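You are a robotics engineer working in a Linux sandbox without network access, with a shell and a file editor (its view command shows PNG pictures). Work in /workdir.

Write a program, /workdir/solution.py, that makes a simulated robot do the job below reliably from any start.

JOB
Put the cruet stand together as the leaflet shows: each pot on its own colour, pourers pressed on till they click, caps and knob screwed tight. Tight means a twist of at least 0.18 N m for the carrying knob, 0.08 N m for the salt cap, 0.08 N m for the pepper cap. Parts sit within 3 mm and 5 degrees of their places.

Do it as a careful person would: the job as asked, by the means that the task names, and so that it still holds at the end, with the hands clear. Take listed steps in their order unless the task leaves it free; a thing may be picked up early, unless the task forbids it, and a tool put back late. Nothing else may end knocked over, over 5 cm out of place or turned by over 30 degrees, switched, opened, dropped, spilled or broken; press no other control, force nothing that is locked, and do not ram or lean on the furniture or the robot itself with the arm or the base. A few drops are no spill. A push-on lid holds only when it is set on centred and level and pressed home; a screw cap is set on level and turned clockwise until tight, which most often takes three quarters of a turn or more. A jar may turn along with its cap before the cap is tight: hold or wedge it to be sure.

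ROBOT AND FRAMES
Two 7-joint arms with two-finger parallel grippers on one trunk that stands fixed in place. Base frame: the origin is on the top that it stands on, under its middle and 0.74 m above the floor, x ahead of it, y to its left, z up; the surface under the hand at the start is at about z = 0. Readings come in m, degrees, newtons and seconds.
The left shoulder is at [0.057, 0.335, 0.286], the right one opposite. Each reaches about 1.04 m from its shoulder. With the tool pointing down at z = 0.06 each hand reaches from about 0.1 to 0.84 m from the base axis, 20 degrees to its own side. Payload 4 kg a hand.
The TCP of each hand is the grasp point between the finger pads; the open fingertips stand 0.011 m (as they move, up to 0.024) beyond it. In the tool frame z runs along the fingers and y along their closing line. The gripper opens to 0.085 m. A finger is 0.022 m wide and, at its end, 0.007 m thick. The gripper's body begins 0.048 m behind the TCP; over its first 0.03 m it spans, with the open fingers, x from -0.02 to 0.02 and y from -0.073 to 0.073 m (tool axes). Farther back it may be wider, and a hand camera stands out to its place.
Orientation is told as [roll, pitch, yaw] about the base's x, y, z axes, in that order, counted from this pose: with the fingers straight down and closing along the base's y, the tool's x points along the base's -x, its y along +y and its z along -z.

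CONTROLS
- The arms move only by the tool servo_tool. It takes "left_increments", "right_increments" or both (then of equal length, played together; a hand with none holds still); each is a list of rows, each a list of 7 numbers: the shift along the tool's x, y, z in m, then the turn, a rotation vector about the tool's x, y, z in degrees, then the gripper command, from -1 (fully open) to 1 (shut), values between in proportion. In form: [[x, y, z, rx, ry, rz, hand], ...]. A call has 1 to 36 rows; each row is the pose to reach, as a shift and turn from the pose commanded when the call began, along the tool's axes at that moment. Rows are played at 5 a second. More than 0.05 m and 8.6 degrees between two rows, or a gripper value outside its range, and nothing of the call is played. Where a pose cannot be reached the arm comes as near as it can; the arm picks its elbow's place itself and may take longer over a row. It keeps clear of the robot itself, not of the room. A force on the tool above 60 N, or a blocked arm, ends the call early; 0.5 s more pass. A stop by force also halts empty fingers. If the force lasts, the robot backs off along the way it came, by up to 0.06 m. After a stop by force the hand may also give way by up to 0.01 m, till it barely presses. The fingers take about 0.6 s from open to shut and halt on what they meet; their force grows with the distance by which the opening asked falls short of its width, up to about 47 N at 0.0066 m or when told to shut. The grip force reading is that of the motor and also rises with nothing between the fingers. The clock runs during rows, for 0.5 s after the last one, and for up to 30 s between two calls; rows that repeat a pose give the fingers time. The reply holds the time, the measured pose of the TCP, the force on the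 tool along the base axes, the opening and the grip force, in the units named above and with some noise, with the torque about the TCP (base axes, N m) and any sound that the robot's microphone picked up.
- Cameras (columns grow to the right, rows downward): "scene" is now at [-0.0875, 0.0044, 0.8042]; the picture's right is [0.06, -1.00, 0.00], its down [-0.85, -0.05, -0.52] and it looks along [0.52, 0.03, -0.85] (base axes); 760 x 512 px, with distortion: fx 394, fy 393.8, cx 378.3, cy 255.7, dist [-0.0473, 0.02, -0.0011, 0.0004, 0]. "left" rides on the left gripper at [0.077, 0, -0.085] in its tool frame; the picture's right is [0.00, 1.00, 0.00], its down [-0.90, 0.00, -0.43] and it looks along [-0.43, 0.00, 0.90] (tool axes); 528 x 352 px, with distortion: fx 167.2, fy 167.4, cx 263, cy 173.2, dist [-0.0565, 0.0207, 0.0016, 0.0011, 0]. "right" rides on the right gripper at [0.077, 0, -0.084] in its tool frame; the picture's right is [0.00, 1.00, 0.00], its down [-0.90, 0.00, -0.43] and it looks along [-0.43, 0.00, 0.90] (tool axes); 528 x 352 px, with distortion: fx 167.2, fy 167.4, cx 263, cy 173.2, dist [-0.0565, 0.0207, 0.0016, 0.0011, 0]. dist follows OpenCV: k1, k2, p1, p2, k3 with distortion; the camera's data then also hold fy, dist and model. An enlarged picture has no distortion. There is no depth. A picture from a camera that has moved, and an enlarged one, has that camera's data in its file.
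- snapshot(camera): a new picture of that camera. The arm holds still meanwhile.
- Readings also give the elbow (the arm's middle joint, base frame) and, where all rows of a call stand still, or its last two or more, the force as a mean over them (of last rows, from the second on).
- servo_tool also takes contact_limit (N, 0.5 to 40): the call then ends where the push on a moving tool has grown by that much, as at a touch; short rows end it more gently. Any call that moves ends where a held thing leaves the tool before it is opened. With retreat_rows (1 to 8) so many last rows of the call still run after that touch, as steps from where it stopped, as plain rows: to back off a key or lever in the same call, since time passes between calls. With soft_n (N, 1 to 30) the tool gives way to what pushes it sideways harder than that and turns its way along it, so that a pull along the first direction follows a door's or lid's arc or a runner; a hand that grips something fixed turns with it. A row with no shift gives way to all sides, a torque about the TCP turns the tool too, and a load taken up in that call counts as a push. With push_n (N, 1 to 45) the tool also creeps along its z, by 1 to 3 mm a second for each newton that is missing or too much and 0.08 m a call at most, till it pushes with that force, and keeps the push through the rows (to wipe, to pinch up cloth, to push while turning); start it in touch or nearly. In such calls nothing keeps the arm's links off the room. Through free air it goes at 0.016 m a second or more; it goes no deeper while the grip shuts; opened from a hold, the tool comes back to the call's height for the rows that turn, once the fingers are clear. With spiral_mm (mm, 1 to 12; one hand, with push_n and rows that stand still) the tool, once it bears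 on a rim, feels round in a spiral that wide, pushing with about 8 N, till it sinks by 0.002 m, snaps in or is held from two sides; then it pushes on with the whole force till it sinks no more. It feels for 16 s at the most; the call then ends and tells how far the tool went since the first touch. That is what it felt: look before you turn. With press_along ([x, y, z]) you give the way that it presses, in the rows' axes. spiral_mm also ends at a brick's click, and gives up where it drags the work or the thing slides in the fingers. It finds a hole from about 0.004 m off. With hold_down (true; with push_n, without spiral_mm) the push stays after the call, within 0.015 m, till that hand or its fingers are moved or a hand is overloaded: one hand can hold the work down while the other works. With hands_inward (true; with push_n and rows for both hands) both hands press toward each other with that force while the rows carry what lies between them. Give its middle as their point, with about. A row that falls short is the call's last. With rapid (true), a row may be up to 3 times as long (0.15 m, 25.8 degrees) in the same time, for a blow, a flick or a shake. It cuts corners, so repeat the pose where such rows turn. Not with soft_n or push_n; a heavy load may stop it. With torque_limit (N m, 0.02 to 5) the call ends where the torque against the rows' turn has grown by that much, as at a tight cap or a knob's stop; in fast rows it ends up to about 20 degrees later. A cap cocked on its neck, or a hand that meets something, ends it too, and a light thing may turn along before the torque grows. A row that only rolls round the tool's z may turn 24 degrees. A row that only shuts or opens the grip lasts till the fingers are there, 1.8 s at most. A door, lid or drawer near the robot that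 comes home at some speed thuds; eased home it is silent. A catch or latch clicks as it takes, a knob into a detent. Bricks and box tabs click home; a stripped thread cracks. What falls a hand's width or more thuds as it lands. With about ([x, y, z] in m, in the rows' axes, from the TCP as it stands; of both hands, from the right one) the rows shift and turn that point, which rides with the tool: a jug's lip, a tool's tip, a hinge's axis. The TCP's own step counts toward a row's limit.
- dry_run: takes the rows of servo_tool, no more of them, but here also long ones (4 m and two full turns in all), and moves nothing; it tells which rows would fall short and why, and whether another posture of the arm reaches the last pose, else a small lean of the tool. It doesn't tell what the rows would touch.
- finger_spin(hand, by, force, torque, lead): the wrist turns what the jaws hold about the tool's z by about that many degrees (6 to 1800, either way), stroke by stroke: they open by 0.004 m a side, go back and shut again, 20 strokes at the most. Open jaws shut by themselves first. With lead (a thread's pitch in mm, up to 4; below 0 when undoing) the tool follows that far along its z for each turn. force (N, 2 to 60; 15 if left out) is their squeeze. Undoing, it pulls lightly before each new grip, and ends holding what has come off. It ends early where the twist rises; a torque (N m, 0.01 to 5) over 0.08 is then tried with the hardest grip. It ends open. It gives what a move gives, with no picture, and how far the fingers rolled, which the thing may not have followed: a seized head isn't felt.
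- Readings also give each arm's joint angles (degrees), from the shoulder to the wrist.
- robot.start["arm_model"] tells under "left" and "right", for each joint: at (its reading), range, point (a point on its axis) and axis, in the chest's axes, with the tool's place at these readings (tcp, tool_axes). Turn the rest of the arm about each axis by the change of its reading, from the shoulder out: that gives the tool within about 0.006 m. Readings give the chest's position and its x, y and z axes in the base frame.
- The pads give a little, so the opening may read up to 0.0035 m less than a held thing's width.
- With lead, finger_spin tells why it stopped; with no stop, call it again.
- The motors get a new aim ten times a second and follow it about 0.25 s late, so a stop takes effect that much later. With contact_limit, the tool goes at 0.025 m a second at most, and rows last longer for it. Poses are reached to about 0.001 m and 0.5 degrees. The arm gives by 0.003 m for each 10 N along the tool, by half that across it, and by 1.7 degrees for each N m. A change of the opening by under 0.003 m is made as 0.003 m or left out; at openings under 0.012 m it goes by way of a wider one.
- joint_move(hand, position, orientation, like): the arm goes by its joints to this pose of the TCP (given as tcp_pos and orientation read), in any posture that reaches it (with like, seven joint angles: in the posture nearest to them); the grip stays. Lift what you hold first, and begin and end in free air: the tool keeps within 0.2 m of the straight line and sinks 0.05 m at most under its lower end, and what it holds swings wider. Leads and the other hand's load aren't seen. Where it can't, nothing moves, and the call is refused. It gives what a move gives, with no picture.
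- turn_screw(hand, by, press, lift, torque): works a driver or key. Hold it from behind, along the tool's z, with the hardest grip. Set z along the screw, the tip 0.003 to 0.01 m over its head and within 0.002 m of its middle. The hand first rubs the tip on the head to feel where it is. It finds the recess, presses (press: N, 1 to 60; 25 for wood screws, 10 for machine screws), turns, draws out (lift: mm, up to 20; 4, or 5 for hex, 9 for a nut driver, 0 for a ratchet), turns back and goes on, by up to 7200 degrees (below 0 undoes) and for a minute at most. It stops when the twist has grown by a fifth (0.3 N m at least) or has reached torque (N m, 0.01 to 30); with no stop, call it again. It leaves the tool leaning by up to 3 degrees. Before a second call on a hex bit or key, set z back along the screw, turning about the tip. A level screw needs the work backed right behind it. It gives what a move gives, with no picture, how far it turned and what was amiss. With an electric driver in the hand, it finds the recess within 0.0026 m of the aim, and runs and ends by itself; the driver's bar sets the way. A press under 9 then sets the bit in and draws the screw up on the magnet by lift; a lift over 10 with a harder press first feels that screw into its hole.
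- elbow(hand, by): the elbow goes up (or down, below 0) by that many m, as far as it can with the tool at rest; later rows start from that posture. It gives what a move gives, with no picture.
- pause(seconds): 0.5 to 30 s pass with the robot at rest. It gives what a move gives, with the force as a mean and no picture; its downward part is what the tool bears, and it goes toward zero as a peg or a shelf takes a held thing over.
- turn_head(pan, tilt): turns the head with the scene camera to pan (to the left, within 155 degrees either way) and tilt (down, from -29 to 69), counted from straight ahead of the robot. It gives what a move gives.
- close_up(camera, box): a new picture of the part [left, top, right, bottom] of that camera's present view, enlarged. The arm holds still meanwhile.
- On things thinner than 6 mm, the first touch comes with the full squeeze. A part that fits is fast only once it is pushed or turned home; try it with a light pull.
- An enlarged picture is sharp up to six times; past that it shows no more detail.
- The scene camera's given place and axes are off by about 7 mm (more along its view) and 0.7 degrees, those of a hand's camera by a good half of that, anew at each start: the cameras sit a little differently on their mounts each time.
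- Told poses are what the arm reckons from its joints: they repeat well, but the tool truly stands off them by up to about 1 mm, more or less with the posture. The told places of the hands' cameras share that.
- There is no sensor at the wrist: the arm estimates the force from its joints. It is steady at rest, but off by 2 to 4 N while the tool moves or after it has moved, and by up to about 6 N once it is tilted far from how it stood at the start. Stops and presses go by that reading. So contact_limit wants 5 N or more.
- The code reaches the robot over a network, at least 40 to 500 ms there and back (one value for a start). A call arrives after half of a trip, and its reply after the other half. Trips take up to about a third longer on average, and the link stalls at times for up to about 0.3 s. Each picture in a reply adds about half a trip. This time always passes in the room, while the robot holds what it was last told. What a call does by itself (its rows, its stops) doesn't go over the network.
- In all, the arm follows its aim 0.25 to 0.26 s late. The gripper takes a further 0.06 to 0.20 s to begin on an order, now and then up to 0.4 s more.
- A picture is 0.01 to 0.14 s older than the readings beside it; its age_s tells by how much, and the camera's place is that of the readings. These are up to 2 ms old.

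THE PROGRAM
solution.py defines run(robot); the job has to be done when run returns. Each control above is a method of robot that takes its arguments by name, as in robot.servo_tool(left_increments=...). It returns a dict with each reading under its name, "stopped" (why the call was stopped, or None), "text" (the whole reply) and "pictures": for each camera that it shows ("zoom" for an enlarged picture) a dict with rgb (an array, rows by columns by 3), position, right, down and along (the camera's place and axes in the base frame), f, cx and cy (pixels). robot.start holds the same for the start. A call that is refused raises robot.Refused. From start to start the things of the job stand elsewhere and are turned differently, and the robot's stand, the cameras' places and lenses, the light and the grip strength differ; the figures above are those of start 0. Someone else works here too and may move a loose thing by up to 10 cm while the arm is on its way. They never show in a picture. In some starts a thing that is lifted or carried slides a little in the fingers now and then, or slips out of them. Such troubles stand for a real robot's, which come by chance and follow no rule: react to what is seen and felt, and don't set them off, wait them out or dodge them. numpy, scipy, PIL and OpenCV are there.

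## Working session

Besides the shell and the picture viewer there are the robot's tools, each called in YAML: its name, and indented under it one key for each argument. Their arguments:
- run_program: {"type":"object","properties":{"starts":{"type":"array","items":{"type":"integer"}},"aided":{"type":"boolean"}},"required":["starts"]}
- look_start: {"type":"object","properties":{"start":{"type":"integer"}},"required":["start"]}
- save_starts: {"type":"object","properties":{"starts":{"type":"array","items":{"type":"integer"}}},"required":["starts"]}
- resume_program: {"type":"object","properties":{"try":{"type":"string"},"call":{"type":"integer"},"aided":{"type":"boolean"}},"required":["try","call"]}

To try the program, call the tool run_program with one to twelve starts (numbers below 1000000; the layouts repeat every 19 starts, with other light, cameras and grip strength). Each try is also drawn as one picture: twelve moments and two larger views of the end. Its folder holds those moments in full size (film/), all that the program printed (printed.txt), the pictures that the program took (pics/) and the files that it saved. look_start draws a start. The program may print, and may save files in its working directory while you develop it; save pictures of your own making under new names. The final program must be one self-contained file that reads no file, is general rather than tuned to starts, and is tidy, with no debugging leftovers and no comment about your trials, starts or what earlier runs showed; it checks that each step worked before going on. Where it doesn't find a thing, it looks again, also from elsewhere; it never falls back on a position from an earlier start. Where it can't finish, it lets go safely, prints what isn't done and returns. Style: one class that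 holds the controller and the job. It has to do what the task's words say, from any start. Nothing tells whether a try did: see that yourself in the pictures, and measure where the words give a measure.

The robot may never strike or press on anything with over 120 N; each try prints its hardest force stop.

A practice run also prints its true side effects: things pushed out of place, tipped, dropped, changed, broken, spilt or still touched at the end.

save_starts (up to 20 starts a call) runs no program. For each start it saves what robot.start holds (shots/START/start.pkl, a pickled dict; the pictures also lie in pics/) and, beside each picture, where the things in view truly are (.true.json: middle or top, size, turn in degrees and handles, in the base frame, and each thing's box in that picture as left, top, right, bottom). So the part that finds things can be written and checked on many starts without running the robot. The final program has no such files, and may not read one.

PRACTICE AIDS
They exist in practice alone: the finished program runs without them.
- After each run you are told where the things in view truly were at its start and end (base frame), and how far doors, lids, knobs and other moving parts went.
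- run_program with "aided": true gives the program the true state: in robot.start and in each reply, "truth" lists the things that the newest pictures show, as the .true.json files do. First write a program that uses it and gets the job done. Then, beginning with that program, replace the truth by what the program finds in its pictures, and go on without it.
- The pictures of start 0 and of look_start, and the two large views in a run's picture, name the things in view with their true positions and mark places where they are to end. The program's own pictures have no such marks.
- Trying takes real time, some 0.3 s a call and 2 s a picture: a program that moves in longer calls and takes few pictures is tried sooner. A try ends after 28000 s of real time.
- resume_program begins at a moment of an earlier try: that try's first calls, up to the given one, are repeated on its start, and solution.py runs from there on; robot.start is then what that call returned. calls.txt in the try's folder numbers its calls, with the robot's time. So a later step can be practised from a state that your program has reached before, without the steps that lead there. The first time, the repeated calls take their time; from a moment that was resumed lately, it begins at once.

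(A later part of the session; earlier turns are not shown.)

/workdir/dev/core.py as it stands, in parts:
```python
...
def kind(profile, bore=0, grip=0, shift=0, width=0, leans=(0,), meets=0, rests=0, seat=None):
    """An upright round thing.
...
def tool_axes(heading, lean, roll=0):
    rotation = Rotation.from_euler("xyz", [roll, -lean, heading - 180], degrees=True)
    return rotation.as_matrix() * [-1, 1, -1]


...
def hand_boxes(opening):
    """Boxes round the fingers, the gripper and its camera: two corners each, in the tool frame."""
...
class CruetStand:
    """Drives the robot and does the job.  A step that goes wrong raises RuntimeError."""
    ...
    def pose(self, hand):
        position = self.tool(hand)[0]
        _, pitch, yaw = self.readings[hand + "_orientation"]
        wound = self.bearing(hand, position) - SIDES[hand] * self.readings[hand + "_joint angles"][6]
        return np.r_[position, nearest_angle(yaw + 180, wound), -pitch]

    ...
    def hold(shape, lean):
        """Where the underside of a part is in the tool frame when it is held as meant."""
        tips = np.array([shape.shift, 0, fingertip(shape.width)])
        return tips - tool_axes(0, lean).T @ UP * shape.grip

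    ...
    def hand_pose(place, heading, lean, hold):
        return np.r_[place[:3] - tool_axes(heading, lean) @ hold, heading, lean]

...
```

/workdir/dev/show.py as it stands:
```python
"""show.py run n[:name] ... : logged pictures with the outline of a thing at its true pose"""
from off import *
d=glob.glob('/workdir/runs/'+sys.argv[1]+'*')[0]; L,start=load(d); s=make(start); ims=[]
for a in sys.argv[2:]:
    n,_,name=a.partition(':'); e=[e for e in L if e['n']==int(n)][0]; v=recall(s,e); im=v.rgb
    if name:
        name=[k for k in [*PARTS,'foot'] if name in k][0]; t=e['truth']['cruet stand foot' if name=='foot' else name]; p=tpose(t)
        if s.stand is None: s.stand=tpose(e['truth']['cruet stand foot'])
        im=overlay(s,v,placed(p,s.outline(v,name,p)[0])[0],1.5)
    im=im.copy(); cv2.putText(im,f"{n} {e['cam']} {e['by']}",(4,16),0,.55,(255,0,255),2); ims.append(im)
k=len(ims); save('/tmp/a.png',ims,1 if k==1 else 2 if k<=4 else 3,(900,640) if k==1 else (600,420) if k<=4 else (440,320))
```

run_program:
  starts: [23,15,16,17,18,5,19,22]
  aided: true

```text
start 23: the program ran to its end; ended at 1655 s after 737 calls; force stops 0; side effects: none; picture: runs/027_start23/film.png
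truly, at the start (base frame, m): cruet stand foot middle [0.48, 0.07, 0.079], turned 90.0 degrees; holder plate middle [0.437, -0.19, 0.012], turned 90.0 degrees; handle sleeve middle [0.4, 0.4, 0.054], turned 90.0 degrees; oil cruet middle [0.553, -0.252, 0.059], turned 90.0 degrees; vinegar cruet middle [0.553, -0.128, 0.059], turned 90.0 degrees; salt shaker middle [0.47, 0.26, 0.034], turned 90.0 degrees; pepper shaker middle [0.457, 0.341, 0.034], turned -155.0 degrees; piri-piri bottle middle [0.4, 0.26, 0.047], turned 90.0 degrees; toothpick pot middle [0.4, 0.33, 0.041], turned 90.0 degrees; carrying knob middle [0.533, 0.416, 0.019], turned 115.0 degrees; oil pourer middle [0.613, -0.218, 0.023], turned 90.0 degrees; vinegar pourer middle [0.613, -0.162, 0.023], turned 90.0 degrees; salt cap middle [0.581, 0.197, 0.007], turned -96.0 degrees; pepper cap middle [0.525, 0.324, 0.011], turned 86.0 degrees; cruet stand leaflet middle [0.203, 0.031, 0.133], turned 93.0 degrees; shaker tray middle [0.505, 0.33, 0.013], turned 90.0 degrees
truly, at the end (base frame, m): cruet stand foot middle [0.481, 0.07, 0.079], turned 90.0 degrees; holder plate middle [0.481, 0.069, 0.038], turned 90.0 degrees; handle sleeve middle [0.48, 0.07, 0.096], turned 34.0 degrees; oil cruet middle [0.45, 0.024, 0.061], turned 126.0 degrees; vinegar cruet middle [0.45, 0.116, 0.061], turned 172.0 degrees; salt shaker middle [0.518, 0.041, 0.036], turned 169.0 degrees; pepper shaker middle [0.518, 0.097, 0.036], turned -137.0 degrees; piri-piri bottle middle [0.518, -0.011, 0.049], turned 59.0 degrees; toothpick pot middle [0.517, 0.148, 0.043], turned 153.0 degrees; carrying knob middle [0.481, 0.07, 0.161], turned -32.0 degrees; oil pourer middle [0.45, 0.024, 0.125], turned 105.0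 degrees; vinegar pourer middle [0.45, 0.116, 0.125], turned -180.0 degrees; salt cap middle [0.518, 0.041, 0.065], turned -106.0 degrees; pepper cap middle [0.518, 0.097, 0.065], turned 105.0 degrees; shaker tray middle [0.505, 0.33, 0.013], turned 90.0 degrees; cruet tray middle [0.505, -0.19, 0.006], turned 90.0 degrees
['the cruet stand is complete']

start 15: the program ran to its end; ended at 1693 s after 721 calls; force stops 0; side effects: none; picture: runs/027_start15/film.png
truly, at the start (base frame, m): cruet stand foot middle [0.429, -0.039, 0.079], turned 127.0 degrees; holder plate middle [0.585, -0.249, 0.012], turned 135.0 degrees; handle sleeve middle [0.141, 0.141, 0.054], turned 135.0 degrees; oil cruet middle [0.711, -0.211, 0.059], turned 135.0 degrees; vinegar cruet middle [0.623, -0.123, 0.059], turned 135.0 degrees; salt shaker middle [0.29, 0.092, 0.034], turned 135.0 degrees; pepper shaker middle [0.24, 0.142, 0.034], turned 135.0 degrees; piri-piri bottle middle [0.24, 0.043, 0.047], turned 135.0 degrees; toothpick pot middle [0.191, 0.092, 0.041], turned 135.0 degrees; carrying knob middle [0.192, 0.181, 0.019], turned -139.0 degrees; oil pourer middle [0.729, -0.145, 0.023], turned 135.0 degrees; vinegar pourer middle [0.689, -0.105, 0.023], turned 135.0 degrees; salt cap middle [0.343, 0.145, 0.011], turned 135.0 degrees; pepper cap middle [0.308, 0.188, 0.011], turned -137.0 degrees; cruet stand leaflet middle [0.226, -0.21, 0.133], turned 139.0 degrees; shaker tray middle [0.265, 0.166, 0.013], turned 135.0 degrees
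truly, at the end (base frame, m): cruet stand foot middle [0.429, -0.039, 0.079], turned 127.0 degrees; holder plate middle [0.429, -0.039, 0.038], turned 127.0 degrees; handle sleeve middle [0.429, -0.039, 0.096], turned 107.0 degrees; oil cruet middle [0.43, -0.094, 0.061], turned -163.0 degrees; vinegar cruet middle [0.377, -0.021, 0.061], turned 122.0 degrees; salt shaker middle [0.475, -0.039, 0.036], turned 138.0 degrees; pepper shaker middle [0.442, 0.005, 0.036], turned -101.0 degrees; piri-piri bottle middle [0.505, -0.081, 0.049], turned 160.0 degrees; toothpick pot middle [0.411, 0.046, 0.043], turned 168.0 degrees; carrying knob middle [0.429, -0.039, 0.161], turned 129.0 degrees; oil pourer middle [0.43, -0.094, 0.125], turned -175.0 degrees; vinegar pourer middle [0.377, -0.021, 0.125], turned 107.0 degrees; salt cap middle [0.475, -0.039, 0.065], turned -69.0 degrees; pepper cap middle [0.442, 0.005, 0.065], turned -54.0 degrees; cruet stand leaflet middle [0.226, -0.21, 0.133], turned 139.0 degrees
['the pepper cap is not where it was: trying again', 'the cruet stand is complete']

start 16: the program ran to its end; ended at 1639 s after 749 calls; force stops 0; side effects: none; picture: runs/027_start16/film.png
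truly, at the start (base frame, m): cruet stand foot middle [0.433, -0.037, 0.079], turned 127.0 degrees; holder plate middle [0.585, -0.249, 0.012], turned 135.0 degrees; handle sleeve middle [0.137, 0.173, 0.054], turned 126.0 degrees; oil cruet middle [0.711, -0.211, 0.059], turned 135.0 degrees; vinegar cruet middle [0.623, -0.123, 0.059], turned 135.0 degrees; salt shaker middle [0.276, 0.101, 0.034], turned 126.0 degrees; pepper shaker middle [0.235, 0.158, 0.034], turned 126.0 degrees; piri-piri bottle middle [0.22, 0.06, 0.047], turned 126.0 degrees; toothpick pot middle [0.178, 0.117, 0.041], turned 126.0 degrees; carrying knob middle [0.218, 0.226, 0.019], turned -92.0 degrees; oil pourer middle [0.729, -0.145, 0.023], turned 135.0 degrees; vinegar pourer middle [0.689, -0.105, 0.023], turned 135.0 degrees; salt cap middle [0.369, 0.148, 0.011], turned -64.0 degrees; pepper cap middle [0.311, 0.18, 0.011], turned 161.0 degrees; cruet stand leaflet middle [0.27, -0.256, 0.133], turned 129.0 degrees; cruet tray middle [0.633, -0.201, 0.006], turned 135.0 degrees
truly, at the end (base frame, m): cruet stand foot middle [0.433, -0.037, 0.079], turned 127.0 degrees; holder plate middle [0.432, -0.037, 0.038], turned 127.0 degrees; handle sleeve middle [0.432, -0.037, 0.096], turned 83.0 degrees; oil cruet middle [0.435, -0.092, 0.061], turned -163.0 degrees; vinegar cruet middle [0.38, -0.019, 0.061], turned 119.0 degrees; salt shaker middle [0.479, -0.037, 0.036], turned -69.0 degrees; pepper shaker middle [0.445, 0.007, 0.036], turned -71.0 degrees; piri-piri bottle middle [0.509, -0.079, 0.049], turned 153.0 degrees; toothpick pot middle [0.413, 0.048, 0.043], turned 153.0 degrees; carrying knob middle [0.433, -0.037, 0.161], turned -69.0 degrees; oil pourer middle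 [0.435, -0.092, 0.125], turned -179.0 degrees; vinegar pourer middle [0.38, -0.019, 0.125], turned 101.0 degrees; salt cap middle [0.479, -0.037, 0.065], turned -101.0 degrees; pepper cap middle [0.445, 0.007, 0.065], turned -5.0 degrees; cruet stand leaflet middle [0.27, -0.256, 0.133], turned 129.0 degrees
['the carrying knob is not where it was: trying again', 'the cruet stand is complete']

start 17: the program ran to its end; ended at 1643 s after 711 calls; force stops 0; side effects: none; picture: runs/027_start17/film.png
truly, at the start (base frame, m): cruet stand foot middle [0.473, 0.059, 0.079], turned 83.0 degrees; holder plate middle [0.387, -0.19, 0.012], turned 90.0 degrees; handle sleeve middle [0.34, 0.395, 0.054], turned 91.0 degrees; oil cruet middle [0.503, -0.252, 0.059], turned 90.0 degrees; vinegar cruet middle [0.503, -0.128, 0.059], turned 90.0 degrees; salt shaker middle [0.412, 0.256, 0.034], turned 91.0 degrees; pepper shaker middle [0.411, 0.326, 0.034], turned 91.0 degrees; piri-piri bottle middle [0.342, 0.255, 0.047], turned 91.0 degrees; toothpick pot middle [0.341, 0.325, 0.041], turned 91.0 degrees; carrying knob middle [0.457, 0.414, 0.019], turned 14.0 degrees; oil pourer middle [0.563, -0.218, 0.023], turned 90.0 degrees; vinegar pourer middle [0.563, -0.162, 0.023], turned 90.0 degrees; salt cap middle [0.501, 0.264, 0.011], turned -37.0 degrees; pepper cap middle [0.486, 0.327, 0.011], turned 91.0 degrees; shaker tray middle [0.446, 0.327, 0.013], turned 91.0 degrees; cruet stand leaflet middle [0.174, 0.059, 0.133], turned 92.0 degrees
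truly, at the end (base frame, m): cruet stand foot middle [0.474, 0.059, 0.079], turned 84.0 degrees; holder plate middle [0.474, 0.058, 0.038], turned 84.0 degrees; handle sleeve middle [0.474, 0.059, 0.096], turned 32.0 degrees; oil cruet middle [0.438, 0.017, 0.061], turned 121.0 degrees; vinegar cruet middle [0.447, 0.108, 0.061], turned 91.0 degrees; salt shaker middle [0.508, 0.028, 0.036], turned -169.0 degrees; pepper shaker middle [0.514, 0.082, 0.036], turned -119.0 degrees; piri-piri bottle middle [0.502, -0.024, 0.049], turned 52.0 degrees; toothpick pot middle [0.519, 0.134, 0.043], turned 149.0 degrees; carrying knob middle [0.474, 0.059, 0.161], turned -139.0 degrees; oil pourer middle [0.438, 0.017, 0.125], turned 107.0 degrees; vinegar pourer middle [0.447, 0.108, 0.125], turned 172.0 degrees; salt cap middle [0.508, 0.028, 0.065], turned 69.0 degrees; pepper cap middle [0.514, 0.082, 0.065], turned -113.0 degrees; shaker tray middle [0.446, 0.327, 0.013], turned 91.0 degrees; cruet tray middle [0.455, -0.19, 0.006], turned 90.0 degrees
['the cruet stand is complete']

start 18: the program ran to its end; ended at 1732 s after 737 calls; force stops 0; side effects: none; picture: runs/027_start18/film.png
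truly, at the start (base frame, m): cruet stand foot middle [0.478, 0.08, 0.079], turned 93.0 degrees; holder plate middle [0.437, -0.19, 0.012], turned 90.0 degrees; handle sleeve middle [0.4, 0.4, 0.054], turned 90.0 degrees; oil cruet middle [0.553, -0.252, 0.059], turned 90.0 degrees; vinegar cruet middle [0.553, -0.128, 0.059], turned 90.0 degrees; salt shaker middle [0.47, 0.26, 0.034], turned 90.0 degrees; pepper shaker middle [0.47, 0.33, 0.034], turned 90.0 degrees; piri-piri bottle middle [0.4, 0.26, 0.047], turned 90.0 degrees; toothpick pot middle [0.4, 0.33, 0.041], turned 90.0 degrees; carrying knob middle [0.5, 0.412, 0.019], turned -129.0 degrees; oil pourer middle [0.613, -0.218, 0.023], turned 90.0 degrees; vinegar pourer middle [0.613, -0.162, 0.023], turned 90.0 degrees; salt cap middle [0.545, 0.26, 0.011], turned 90.0 degrees; pepper cap middle [0.555, 0.369, 0.011], turned 9.0 degrees; cruet stand leaflet middle [0.196, 0.048, 0.133], turned 98.0 degrees; shaker tray middle [0.505, 0.33, 0.013], turned 90.0 degrees
truly, at the end (base frame, m): cruet stand foot middle [0.551, 0.092, 0.079], turned 96.0 degrees; holder plate middle [0.551, 0.091, 0.038], turned 96.0 degrees; handle sleeve middle [0.55, 0.092, 0.096], turned 42.0 degrees; oil cruet middle [0.525, 0.042, 0.061], turned 129.0 degrees; vinegar cruet middle [0.515, 0.135, 0.061], turned 100.0 degrees; salt shaker middle [0.59, 0.069, 0.036], turned -3.0 degrees; pepper shaker middle [0.585, 0.123, 0.036], turned -103.0 degrees; piri-piri bottle middle [0.596, 0.016, 0.049], turned 66.0 degrees; toothpick pot middle [0.579, 0.175, 0.043], turned 158.0 degrees; carrying knob middle [0.551, 0.092, 0.161], turned 94.0 degrees; oil pourer middle [0.525, 0.042, 0.125], turned 103.0 degrees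; vinegar pourer middle [0.515, 0.135, 0.125], turned -179.0 degrees; salt cap middle [0.59, 0.069, 0.065], turned -99.0 degrees; pepper cap middle [0.585, 0.123, 0.065], turned 171.0 degrees; shaker tray middle [0.505, 0.33, 0.013], turned 90.0 degrees; cruet tray middle [0.505, -0.19, 0.006], turned 90.0 degrees
['the foot is not where it was: trying again', 'the cruet stand is complete']

start 5: the program ran to its end; ended at 1870 s after 781 calls; force stops 0; side effects: none; picture: runs/027_start5/film.png
truly, at the start (base frame, m): cruet stand foot middle [0.482, -0.041, 0.079], turned 88.0 degrees; holder plate middle [0.437, -0.29, 0.012], turned 90.0 degrees; handle sleeve middle [0.4, 0.307, 0.054], turned 88.0 degrees; oil cruet middle [0.553, -0.352, 0.059], turned 90.0 degrees; vinegar cruet middle [0.553, -0.228, 0.059], turned 90.0 degrees; salt shaker middle [0.464, 0.164, 0.034], turned 88.0 degrees; pepper shaker middle [0.455, 0.225, 0.034], turned -174.0 degrees; piri-piri bottle middle [0.394, 0.167, 0.047], turned 88.0 degrees; toothpick pot middle [0.397, 0.237, 0.041], turned 88.0 degrees; carrying knob middle [0.524, 0.308, 0.019], turned 111.0 degrees; oil pourer middle [0.613, -0.318, 0.023], turned 90.0 degrees; vinegar pourer middle [0.613, -0.262, 0.023], turned 90.0 degrees; salt cap middle [0.539, 0.161, 0.011], turned 88.0 degrees; pepper cap middle [0.542, 0.231, 0.011], turned 88.0 degrees; shaker tray middle [0.502, 0.233, 0.013], turned 88.0 degrees; cruet stand leaflet middle [0.211, -0.033, 0.133], turned 84.0 degrees
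truly, at the end (base frame, m): cruet stand foot middle [0.484, -0.04, 0.079], turned 84.0 degrees; holder plate middle [0.484, -0.04, 0.038], turned 84.0 degrees; handle sleeve middle [0.484, -0.04, 0.096], turned 51.0 degrees; oil cruet middle [0.448, -0.082, 0.061], turned 131.0 degrees; vinegar cruet middle [0.458, 0.01, 0.061], turned 173.0 degrees; salt shaker middle [0.516, -0.07, 0.036], turned -17.0 degrees; pepper shaker middle [0.524, -0.017, 0.036], turned -104.0 degrees; piri-piri bottle middle [0.511, -0.124, 0.049], turned 59.0 degrees; toothpick pot middle [0.529, 0.033, 0.043], turned 165.0 degrees; carrying knob middle [0.484, -0.04, 0.161], turned 103.0 degrees; oil pourer middle [0.448, -0.082, 0.125], turned 97.0 degrees; vinegar pourer middle [0.458, 0.01, 0.125], turned 175.0 degrees; salt cap middle [0.516, -0.07, 0.065], turned 41.0 degrees; pepper cap middle [0.524, -0.017, 0.065], turned 159.0 degrees; cruet tray middle [0.505, -0.29, 0.006], turned 90.0 degrees; shaker tray middle [0.502, 0.233, 0.013], turned 88.0 degrees
['the right hand was stopped on its way: trying again', 'the cruet stand is complete']

start 19: the program ran to its end; ended at 1699 s after 717 calls; force stops 0; side effects: none; picture: runs/027_start19/film.png
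truly, at the start (base frame, m): cruet stand foot middle [0.444, -0.025, 0.079], turned 144.0 degrees; holder plate middle [0.585, -0.249, 0.012], turned 135.0 degrees; handle sleeve middle [0.131, 0.137, 0.054], turned 138.0 degrees; oil cruet middle [0.711, -0.211, 0.059], turned 135.0 degrees; vinegar cruet middle [0.623, -0.123, 0.059], turned 135.0 degrees; salt shaker middle [0.282, 0.096, 0.034], turned 138.0 degrees; pepper shaker middle [0.23, 0.143, 0.034], turned 138.0 degrees; piri-piri bottle middle [0.236, 0.044, 0.047], turned 138.0 degrees; toothpick pot middle [0.184, 0.091, 0.041], turned 138.0 degrees; carrying knob middle [0.202, 0.211, 0.019], turned -134.0 degrees; oil pourer middle [0.729, -0.145, 0.023], turned 135.0 degrees; vinegar pourer middle [0.689, -0.105, 0.023], turned 135.0 degrees; salt cap middle [0.359, 0.173, 0.011], turned -104.0 degrees; pepper cap middle [0.28, 0.199, 0.011], turned 138.0 degrees; cruet stand leaflet middle [0.23, -0.218, 0.133], turned 137.0 degrees; shaker tray middle [0.253, 0.169, 0.013], turned 138.0 degrees
truly, at the end (base frame, m): cruet stand foot middle [0.444, -0.025, 0.079], turned 144.0 degrees; holder plate middle [0.445, -0.025, 0.038], turned 144.0 degrees; handle sleeve middle [0.445, -0.025, 0.096], turned 109.0 degrees; oil cruet middle [0.464, -0.077, 0.061], turned -148.0 degrees; vinegar cruet middle [0.39, -0.024, 0.061], turned 133.0 degrees; salt shaker middle [0.488, -0.012, 0.036], turned -81.0 degrees; pepper shaker middle [0.444, 0.021, 0.036], turned -91.0 degrees; piri-piri bottle middle [0.53, -0.043, 0.049], turned -171.0 degrees; toothpick pot middle [0.402, 0.051, 0.043], turned -177.0 degrees; carrying knob middle [0.444, -0.025, 0.161], turned 160.0 degrees; oil pourer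 middle [0.464, -0.077, 0.125], turned -159.0 degrees; vinegar pourer middle [0.39, -0.024, 0.125], turned 123.0 degrees; salt cap middle [0.488, -0.012, 0.065], turned 68.0 degrees; pepper cap middle [0.444, 0.021, 0.065], turned -44.0 degrees; cruet stand leaflet middle [0.23, -0.218, 0.133], turned 137.0 degrees
['the cruet stand is complete']

start 22: the program ran to its end; ended at 1693 s after 750 calls; force stops 0; side effects: none; picture: runs/027_start22/film.png
truly, at the start (base frame, m): cruet stand foot middle [0.492, -0.03, 0.079], turned 88.0 degrees; holder plate middle [0.437, -0.29, 0.012], turned 90.0 degrees; handle sleeve middle [0.4, 0.3, 0.054], turned 90.0 degrees; oil cruet middle [0.553, -0.352, 0.059], turned 90.0 degrees; vinegar cruet middle [0.553, -0.228, 0.059], turned 90.0 degrees; salt shaker middle [0.47, 0.16, 0.034], turned 90.0 degrees; pepper shaker middle [0.47, 0.23, 0.034], turned 90.0 degrees; piri-piri bottle middle [0.4, 0.16, 0.047], turned 90.0 degrees; toothpick pot middle [0.4, 0.23, 0.041], turned 90.0 degrees; carrying knob middle [0.51, 0.314, 0.019], turned 113.0 degrees; oil pourer middle [0.613, -0.318, 0.023], turned 90.0 degrees; vinegar pourer middle [0.613, -0.262, 0.023], turned 90.0 degrees; salt cap middle [0.545, 0.16, 0.011], turned 90.0 degrees; pepper cap middle [0.529, 0.223, 0.011], turned 90.0 degrees; shaker tray middle [0.505, 0.23, 0.013], turned 90.0 degrees; cruet tray middle [0.505, -0.29, 0.006], turned 90.0 degrees
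truly, at the end (base frame, m): cruet stand foot middle [0.49, -0.031, 0.079], turned 86.0 degrees; holder plate middle [0.49, -0.031, 0.038], turned 86.0 degrees; handle sleeve middle [0.489, -0.031, 0.096], turned 55.0 degrees; oil cruet middle [0.456, -0.074, 0.061], turned 130.0 degrees; vinegar cruet middle [0.462, 0.018, 0.061], turned 174.0 degrees; salt shaker middle [0.525, -0.059, 0.036], turned 82.0 degrees; pepper shaker middle [0.529, -0.006, 0.036], turned -109.0 degrees; piri-piri bottle middle [0.52, -0.113, 0.049], turned 58.0 degrees; toothpick pot middle [0.532, 0.046, 0.043], turned 166.0 degrees; carrying knob middle [0.49, -0.031, 0.161], turned 34.0 degrees; oil pourer middle [0.456, -0.074, 0.125], turned 97.0 degrees; vinegar pourer middle [0.462, 0.018, 0.125], turned -177.0 degrees; salt cap middle [0.525, -0.059, 0.065], turned 128.0 degrees; pepper cap middle [0.529, -0.006, 0.065], turned -109.0 degrees; cruet tray middle [0.505, -0.29, 0.006], turned 90.0 degrees; shaker tray middle [0.505, 0.23, 0.013], turned 90.0 degrees
['the carrying knob is not where it was: trying again', 'the cruet stand is complete']
```

```bash
cd /workdir; python dev/sum.py 027 | sed -E 's/\|[0-9.]+\| \(3\) //g'
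```

```text
## 027_start5 hold plat@57 LEFT@69 !!the right hand was stopped on its way@69; hold plat@72 same@89[0,0/0]> T[1,2/3]; carr knob@128 SPIRAL@150 46; salt shak@305 c.32(1.1)@332; pepp shak@332 c.34(0.8)@361; salt cap@361 |102.4| (1) 6 (1) |99.0| (1) 9 5 |98.3| 7 7 10 |98.4| 13 16 |98.3|; pepp cap@545 |100.2| 5 5 5 |98.9| 5 8 8 |98.5| 11 11 |98.4| 23 13 |98.5|; toot pot@748 c.28(0.5)@777
## 027_start15 hold plat@58 same@70[0,0/0]> T[3,0/2] c.79(2.8)@82; carr knob@107 31; salt cap@327 p.29(0.8)@337 p.32(0.5)@337 |98.5| (1) 12 8 |98.0| 18 12 |97.9|; pepp cap@486 p.05(61.6)@496 p.05(61.8)@496 !!the pepper cap is not where it was@496; pepp cap@498 |98.6| (1) 6 11 |97.9| 13 15 |98.1|; piri bott@658 p.26(0.6)@668; toot pot@688 same@708[0,0/0]> T[3,1/1]
## 027_start16 carr knob@106 p.04(83.4)@113 p.03(83.7)@113 !!the carrying knob is not where it was@113; carr knob@115 20 51; salt cap@344 |98.9| (1) 5 8 |98.2| 8 11 12 |98.5| 12 14 |98.3|; pepp cap@527 a.19(0.8)@550 |98.4| (1) 14 14 |97.9| 9 12 |97.8|
## 027_start17 carr knob@110 62; salt cap@341 |99.0| (1) 8 9 |98.5| 15 14 |98.6|; pepp cap@499 |99.0| (1) 8 11 |98.7| 7 14 |98.6|
## 027_start18 carr knob@130 28; oil crue@169 c.30(1.4)@197; oil pour@229 c.30(0.7)@256; salt cap@365 SPIRAL@391 |98.6| 5 8 7 |98.1| 10 14 |98.1|; pepp cap@524 |99.1| (1) 9 9 |98.5| 11 14 |98.5|
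## 027_start19 carr knob@106 SPIRAL@127 56; salt cap@336 |98.7| (1) 6 9 |98.3| 15 16 |98.2|; pepp cap@494 |100.9| (2) 5 |98.8| (1) 12 15 |98.2| 12 12 |98.2|; piri bott@655 SLID@675[-0,3/0]> T[0,4/0] c.30(0.1)@685
## 027_start22 carr knob@111 p.09(85.7)@119 p.09(85.6)@119 !!the carrying knob is not where it was@119; carr knob@121 SPIRAL@145 c.26(1.0)@150 39; salt cap@357 |98.9| (1) 7 16 |98.4| 15 10 |98.0| 12 17 |98.2|; pepp cap@535 |100.2| (1) -9 (1) |99.0| (1) 8 14 |98.2| 13 20 |98.5|
## 027_start23 carr knob@112 55; oil pour@210 c.29(0.8)@237; salt cap@348 SPIRAL@374 |102.2| (1) 7 (1) |98.7| (1) 15 10 |98.3| 15 6 |98.4|; pepp cap@507 |98.9| (1) 7 10 |98.5| 10 8 |98.2| 16 16 |98.2|
```

```bash
cd /workdir; awk '$1>=64 && $1<=102' runs/027_start5/dev.txt | cut -c1-330| sed 's/ J67 \[[^]]*\]//' | grep -v "spot" ; grep -h "held" runs/027_start{5,15,19}/dev.txt | awk '{print}' | sed -E 's/change.*true//' | awk '{printf "%s; ", $0} END {print ""}' | sed -E 's/ [0-9]+  held//g; s/ same//g; s/tilt //g' | cut -c1-3500
```

```text
64 186   . servo r 3 {'contact_limit': 6} [438.7, -274.8, 59.1] [90.1, 28.0] F [-0.1, -0.7, 0.1] Tz 0.23 w 0.0445 
65 186   fit pick [60, 65] holder plate sup 0.82 [437.7, -289.7, 4.4] moved [-0.5, 0.0, 0.4] [0.0, 0.0, -0.0] err [0.7, 0.3] z0 tilt 0 yaw -0.0
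65 186   fit pick [65] holder plate sup 0.84 [437.4, -289.9, 4.0] moved [-0.2, -0.3, 0.0] [0.0, 0.0, -0.2] err [0.4, 0.1] z0 tilt 0 yaw -0.2
66 187   . servo r 2  [436.9, -274.8, 50.1] [89.9, 28.1] F [0.6, 0.5, 1.5] Tz 0.18 w 0.0445 
67 189   . servo r 5 {'contact_limit': 6} [437.9, -275.5, 35.4] [89.8, 27.7] F [-0.1, -1.2, 0.0] Tz 0.15 w 0.0445 
68 191   . servo r 2  [438.0, -275.6, 35.7] [89.7, 27.7] F [0.1, -0.6, 0.5] Tz 0.14 w 0.0239 
69 192   . servo r 20  [437.7, -275.6, 128.0] [89.7, 27.5] F [-1.2, -0.5, 0.7] Tz 0.0 w 0.0 ['stopped in row 4 (right hand): the held thing left the tool; the commanded pose is now the measured one']
69 192 !! trouble holder plate the right hand was stopped on its way
70 194   . servo r 2  [437.9, -275.4, 128.0] [89.7, 27.7] F [-1.0, -1.6, -0.2] Tz 0.02 w 0.0361 
71 195   . servo r 2  [437.9, -275.4, 127.9] [89.7, 27.7] F [-1.1, -1.6, -0.1] Tz 0.02 w 0.0399 
72 197   . servo r 4  [437.2, -275.5, 216.0] [89.7, 27.7] F [0.2, -1.5, -0.8] Tz 0.1 w 0.0399 
72 197 == mount holder plate
73 202   . servo r 22  [448.6, -404.6, 359.7] [9.8, 3.0] F [-1.9, -1.2, 0.1] Tz -0.03 w 0.0399 
74 204   . servo r 4  [450.6, -420.1, 359.7] [0.2, -0.0] F [-1.9, -0.4, 0.4] Tz 0.08 w 0.0399 
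76 204  plan holder plate right 28 91
77 216   . servo r 22  [446.6, -229.0, 219.8] [-100.5, -0.3] F [-0.5, -0.2, 0.7] Tz 0.03 w 0.0399 
79 216  rims []
79 216  plan holder plate right 28 91
79 216  plan holder plate right 28 91
80 224   . servo r 22  [439.6, -264.0, 219.7] [46.8, 21.6] F [-0.9, -1.9, 1.2] Tz -0.05 w 0.0441 
81 226   . servo r 10  [437.4, -272.8, 155.1] [90.4, 27.8] F [0.3, 0.0, 0.6] Tz 0.18 w 0.0441 
82 232   . servo r 22 {'contact_limit': 6} [437.4, -274.0, 70.0] [90.7, 27.8] F [-2.0, -1.3, 0.2] Tz 0.36 w 0.0441 
83 233   . servo r 4 {'contact_limit': 6} [437.4, -273.9, 58.2] [91.2, 28.3] F [0.1, -0.6, 0.7] Tz 0.39 w 0.0441 
84 233   fit pick [79, 84] holder plate sup 0.83 [436.7, -288.7, 4.4] moved [-0.6, -0.2, 0.4] [0.0, 0.0, 0.1] err [0.7, 0.3] z0 tilt 0 yaw -0.1
84 233   fit pick [84] holder plate sup 0.85 [436.4, -288.9, 4.0] moved [-0.4, -0.2, 0.0] [0.0, 0.0, -0.2] err [0.4, 0.1] z0 tilt 0 yaw -0.3
85 235   . servo r 2  [436.2, -273.9, 50.9] [90.4, 27.8] F [-1.1, -0.9, 1.0] Tz 0.51 w 0.0441 
86 237   . servo r 5 {'contact_limit': 6} [436.0, -273.9, 35.0] [90.7, 28.3] F [-2.5, -1.4, -0.1] Tz 0.37 w 0.0441 
87 238   . servo r 2  [436.1, -274.0, 35.4] [90.7, 28.3] F [-2.1, -2.4, -0.5] Tz 0.37 w 0.0239 
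88 243   . servo r 20  [481.8, -25.4, 219.8] [88.3, 28.0] F [-0.7, -1.2, 0.9] Tz 0.08 w 0.0239 
89 243  held holder plate same change [0.0, 0.0, 0.0] lean 0.0 sup 0 0 true [1.2, -0.4, 2.0] tilt 3
90 243   fit match [90] foot sup 0.89 [482.4, -40.1, 0.0] moved [-0.1, -0.0, 0.0] [0.0, 0.0, -0.0] err [0.4, 0.9] z0 tilt 0 yaw -0.0
91 246   . servo r 6 {'contact_limit': 8} [483.0, -25.3, 202.6] [87.8, 28.5] F [0.0, 0.7, 2.5] Tz 0.21 w 0.0239 
92 248   . servo r 3 {'contact_limit': 8} [482.8, -25.4, 195.9] [87.8, 28.4] F [-0.3, 0.2, 1.5] Tz 0.19 w 0.0239 
93 249   . servo r 2 {'contact_limit': 8} [482.8, -25.3, 192.8] [87.8, 28.4] F [1.0, -0.3, 1.0] Tz 0.15 w 0.0239 
94 254   . servo r 22 {'contact_limit': 6} [483.2, -25.4, 106.1] [88.0, 28.1] F [-0.4, 0.4, 0.3] Tz 0.22 w 0.0239 
95 257   . servo r 16 {'contact_limit': 6} [482.3, -25.1, 73.5] [87.9, 28.4] F [-0.9, -0.9, 1.2] Tz 0.25 w 0.0239 ['TOUCH']
96 259   . servo r 8 {'contact_limit': 6} [482.9, -25.5, 62.5] [87.9, 28.5] F [-1.5, -2.4, 1.6] Tz 0.38 w 0.0239 ['TOUCH']
97 260   . servo r 5 {'contact_limit': 6} [482.8, -25.5, 62.5] [87.9, 28.6] F [-2.1, -4.5, 2.3] Tz 0.39 w 0.0239 ['TOUCH']
98 262   . servo r 2  [482.7, -24.7, 62.7] [87.9, 28.1] F [0.2, -0.5, 1.8] Tz 0.14 w 0.0441 
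99 264   . servo r 3  [483.8, -0.6, 107.2] [87.9, 28.0] F [-0.2, -1.4, -0.2] Tz -0.03 w 0.0441 
100 266   . servo r 5  [483.4, -0.9, 215.8] [87.9, 28.0] F [0.0, 0.1, -0.9] Tz -0.15 w 0.0441 
101 266   fit match [101] holder plate sup 0.78 [482.6, -40.6, 30.0] moved [0.2, -0.5, 0.0] [0.0, 0.0, -0.1] err [0.6, -0.6] z0 tilt 0 yaw -0.1
102 266   fit confirm [102] holder plate sup 0.73 [482.5, -41.0, 30.0] moved [-0.1, -0.4, 0.0] [0.0, 0.0, 0.0] err [0.5, -1.0] z0 tilt 0 yaw -0.1
102 266 == done holder plate ([0.482, -0.04, 0.038], [0.03, 0.046], 0)
102 266 == mount handle sleeve
102 266  plan handle sleeve left 0 -4
69 192   . servo r 20  [437.7, -275.6, 128.0] [89.7, 27.5] F [-1.2, -0.5, 0.7] Tz 0.0 w 0.0 J67 [69.7, 24.9] ['stopped in row 4 (right hand): the held thing left the tool; the commanded pose is now the measured one']; 89 holder plate  [1.2, -0.4, 2.0] 3; 116 handle sleeve  [-1.4, -0.6, 0.3] 0; 142 carrying knob  [-1.1, -0.3, -0.0] 0; 184 oil cruet  [-1.0, 0.5, -0.5] 1; 189 oil cruet  [-0.5, 0.3, -0.2] 0; 211 vinegar cruet  [-1.0, -0.2, 0.4] 0; 216 vinegar cruet  [-0.8, -0.1, 0.3] 0; 238 oil pourer  [-1.4, -0.0, -0.0] 0; 242 oil pourer  [-1.6, 0.4, -0.2] 0; 263 783   . servo r 3  [447.4, -80.3, 155.4] [38.4, -0.6] F [-0.2, -0.7, -1.9] Tz -0.01 w 0.0118 J67 [54.4, -8.9] ['stopped in row 3 (right hand): the held thing left the tool; the commanded pose is now the measured one']; 277 vinegar pourer  [-1.8, -0.3, 0.1] 1; 281 vinegar pourer  [-1.4, -0.1, 0.3] 0; 317 salt shaker  [-0.9, -0.2, -0.5] 0; 322 salt shaker  [-0.2, 0.3, -0.4] 0; 345 pepper shaker  [-0.7, -0.1, 0.1] 0; 350 pepper shaker  [-0.2, 0.2, 0.3] 0; 377 salt cap  [1.4, 0.3, -0.9] 1; 382 salt cap  [2.0, 0.9, -0.5] 0; 559 pepper cap  [-0.0, -0.9, -0.2] 0; 564 pepper cap  [0.4, -0.6, -0.1] 0; 733 piri-piri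 bottle  [-1.5, -0.6, -0.5] 0; 738 piri-piri bottle  [-0.4, 0.1, -0.8] 0; 762 toothpick pot  [0.3, -0.3, -0.4] 0; 767 toothpick pot  [0.1, -0.2, 0.3] 0; 70 holder plate  [3.0, -0.1, 0.2] 2; 95 handle sleeve  [1.1, 0.8, 0.2] 0; 119 carrying knob  [1.5, 1.1, -0.3] 0; 157 oil cruet  [0.5, 0.7, 0.6] 0; 162 oil cruet  [0.6, 0.9, 0.3] 0; 183 vinegar cruet  [1.2, 0.1, -0.0] 0; 188 vinegar cruet  [2.3, 0.3, -0.5] 0; 209 oil pourer  [-0.0, 0.6, 0.5] 1; 213 oil pourer  [-0.1, 0.8, -0.2] 1; 246 vinegar pourer  [2.0, 0.7, -0.3] 1; 250 vinegar pourer  [1.6, 0.7, 0.1] 1; 285 salt shaker  [1.7, 0.3, -0.6] 0; 290 salt shaker  [2.1, 0.2, -1.2] 0; 312 pepper shaker  [1.8, 0.9, 0.7] 1; 317 pepper shaker  [1.5, 1.7, 1.2] 1; 342 salt cap  [-0.4, -0.1, 0.7] 0; 347 salt cap  [0.2, -0.4, -0.3] 0; 514 pepper cap  [1.0, 0.5, -0.9] 1; 519 pepper cap  [1.7, 1.3, -0.8] 0; 673 piri-piri bottle  [0.1, 0.3, 0.5] 0; 678 piri-piri bottle  [0.8, -0.4, -0.9] 0; 703 toothpick pot  [0.5, 1.0, -0.3] 1; 708 toothpick pot  [2.6, 0.8, 0.7] 1; 69 holder plate  [0.4, -0.3, -0.1] 0; 94 handle sleeve  [0.0, -0.3, -0.1] 1; 119 carrying knob  [0.4, -0.2, -0.7] 0; 159 oil cruet  [0.4, 0.6, 0.4] 0; 164 oil cruet  [1.2, -0.4, 0.2] 0; 185 vinegar cruet  [-0.2, -0.2, 0.2] 0; 190 vinegar cruet  [1.1, 0.0, -0.6] 0; 211 oil pourer  [-0.8, -0.3, 0.2] 0; 215 oil pourer  [-0.4, 0.4, -0.3] 0; 250 vinegar pourer  [-0.5, 0.0, 0.1] 0; 254 vinegar pourer  [-0.3, -0.5, 0.0] 0; 292 salt shaker  [-0.8, 0.5, -0.4] 0; 297 salt shaker  [0.2, -0.2, -0.6] 0; 321 pepper shaker  [0.7, -0.6, -0.3] 0; 326 pepper shaker  [0.8, -0.3, -0.6] 0; 351 salt cap  [0.1, 0.5, -0.2] 0; 356 salt cap  [-0.0, 0.2, -0.1] 0; 510 pepper cap  [1.6, 0.4, -0.8] 0; 515 pepper cap  [1.3, 0.4, -0.4] 0; 670 piri-piri bottle  [0.1, 0.2, 0.1] 0; 675 piri-piri bottle SLID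  [0.3, 0.5, 3.7] 0; 700 toothpick pot  [0.1, 0.0, -0.3] 0; 705 toothpick pot  [0.7, 0.5, -0.5] 0; 
```

```bash
cd /workdir; for d in runs/0*_start5 runs/0*_start15 runs/0*_start19; do [ -f $d/dev.txt ] && echo $d $(grep -c . $d/dev.txt) $(grep "left the tool" $d/dev.txt | awk '{print $1}' | tr '\n' ' ') "|" $(grep "held holder" $d/dev.txt | sed -E 's/.*true//' | tr '\n' ' '); done; grep -h "held holder" runs/02[467]*/dev.txt | sed -E 's/.*true//' | tr '\n' ' '; cd dev; python show.py 027_start5 65 79 84 89; python - <<'EOF'
from core import *
for grip,shift in((12.8,-4.4),(10.3,-4.4),(10.3,-5.5)):
    sh=kind([(18,0),(18,16)],grip=grip,shift=shift,width=24); pose=CruetStand.hand_pose(np.array([0,0,.03]),0,28,CruetStand.hold(sh,28))
    for op in(.024,.044):
        out=[]
        for box in hand_boxes(op):
            P=np.stack(np.meshgrid(*[np.linspace(a,b,25) for a,b in box.T]),-1).reshape(-1,3); P=pose[:3]+P@tool_axes(0,28).T
            out.append(np.hypot((np.hypot(P[:,0],P[:,1])-.003),(P[:,2]-.157).clip(0)).min()*1e3)
        print(grip,shift,op,np.round(out,1).tolist())
EOF
```

```text
runs/019_start5 37 |
runs/020_start5 130 | [-0.2, -0.7, 0.1] tilt 0 [-1.2, -0.3, -0.0] tilt 1
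runs/027_start5 955 69 263 | [1.2, -0.4, 2.0] tilt 3
runs/027_start15 886 | [3.0, -0.1, 0.2] tilt 2
runs/027_start19 875 | [0.4, -0.3, -0.1] tilt 0
 [0.8, -0.0, -0.4] tilt 0  [0.3, 0.4, -0.7] tilt 0  [1.2, -0.4, -0.6] tilt 0  [1.0, 0.4, -0.5] tilt 0  [1.3, -0.3, -0.7] tilt 0  [0.8, 0.1, -0.3] tilt 0  [0.5, 0.3, -0.2] tilt 0  [-0.1, 0.1, 0.3] tilt 0  [1.6, 0.6, -0.9] tilt 0  [1.1, 0.5, -0.6] tilt 0  [0.3, 0.2, -0.2] tilt 0  [0.9, 0.5, -0.2] tilt 0  [1.5, -0.2, -0.8] tilt 0  [1.4, -0.4, -0.7] tilt 0  [1.1, -0.1, -0.6] tilt 0  [0.6, 0.3, -0.6] tilt 0  [0.7, -0.0, -0.4] tilt 0  [0.2, 0.2, -0.3] tilt 0  [1.5, -0.5, -0.8] tilt 0  [0.9, -1.2, -1.1] tilt 0  [1.1, 0.9, -0.6] tilt 0  [0.9, -0.1, -0.3] tilt 0  [-0.0, -0.1, 0.0] tilt 0  [-0.2, 0.4, 0.7] tilt 0  [3.0, -0.1, 0.2] tilt 2  [-0.3, 0.4, -0.5] tilt 0  [0.8, -0.5, -0.3] tilt 0  [0.2, -0.1, 0.6] tilt 0  [0.4, -0.3, -0.1] tilt 0  [1.0, 0.4, -0.6] tilt 0  [0.9, 0.4, -0.3] tilt 0  [1.2, -0.4, 2.0] tilt 3 12.8 -4.4 0.024 [9.0, 16.0, 12.9, 15.1, 9.0, 16.0, 12.9, 15.1, 21.7, 29.4, 39.0, 5.2, 94.2, 106.4]
12.8 -4.4 0.044 [19.0, 26.0, 21.7, 16.0, 19.0, 26.0, 21.7, 16.0, 21.7, 29.4, 39.0, 5.2, 94.2, 106.4]
10.3 -4.4 0.024 [9.0, 16.0, 12.9, 15.1, 9.0, 16.0, 12.9, 15.1, 21.5, 29.4, 39.0, 3.8, 94.2, 106.4]
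10.3 -4.4 0.044 [19.0, 26.0, 21.7, 16.0, 19.0, 26.0, 21.7, 16.0, 21.5, 29.4, 39.0, 3.8, 94.2, 106.4]
10.3 -5.5 0.024 [9.0, 16.0, 13.5, 16.1, 9.0, 16.0, 13.5, 16.1, 22.4, 30.3, 40.0, 4.6, 95.2, 107.3]
10.3 -5.5 0.044 [19.0, 26.0, 22.2, 17.0, 19.0, 26.0, 22.2, 17.0, 22.4, 30.3, 40.0, 4.6, 95.2, 107.3]
```

View /tmp/a.png

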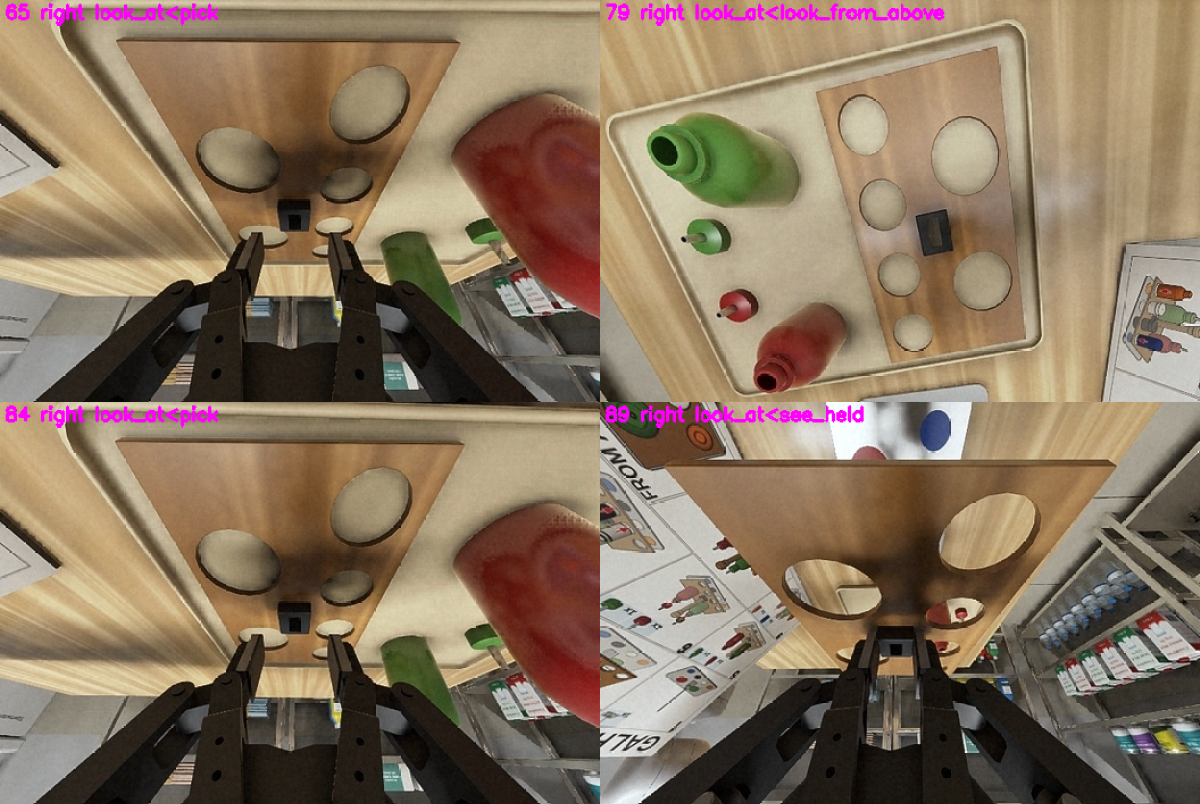

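```bash
cd /workdir; for r in 019 020; do echo $r; grep -B3 -A1 "left the tool" runs/${r}_start5/dev.txt | cut -c1-260 | sed 's/ J67 \[[^]]*\]//'; done; grep -n "held\|== " runs/020_start5/dev.txt | cut -c1-140 | head -20; sed -n 66,71p runs/027_start5/calls.txt | cut -c1-300
```

```text
019
020
72:57 147 == mount holder plate
92:70 220   fit see_held [70] holder plate sup 0.78 [437.7, -289.8, 4.4] moved [-0.0, 0.1, 0.4] [0.0, 0.1, -0.0] err [0.7, 0.2] z0 tilt 0 ya
93:70 220  held holder plate seen-hold [-0.1, -0.0, -0.3] lean -0.1 sup 0.78 true [-0.2, -0.7, 0.1] tilt 0
95:72 225   fit see_held [72] holder plate sup 0.80 [482.2, -41.0, 187.9] moved [-0.2, -0.0, 0.4] [0.0, 0.1, -0.1] err [0.2, 1.0] z1 tilt 1 
96:72 225  held holder plate seen-hold [-0.2, -0.2, -0.4] lean -0.1 sup 0.80 true [-1.2, -0.3, -0.0] tilt 1
109:84 246 == done holder plate ([0.482, -0.04, 0.038], [0.03, 0.046], 0)
110:84 246 == mount handle sleeve
114:85 251 == mount handle sleeve
118:86 253 == mount handle sleeve
122:87 255 == mount handle sleeve
126:88 258 == mount handle sleeve
66 187.4 s servo_tool
67 189.2 s servo_tool
68 190.8 s servo_tool
69 192.2 s servo_tool
70 193.8 s servo_tool
71 195.2 s servo_tool
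```

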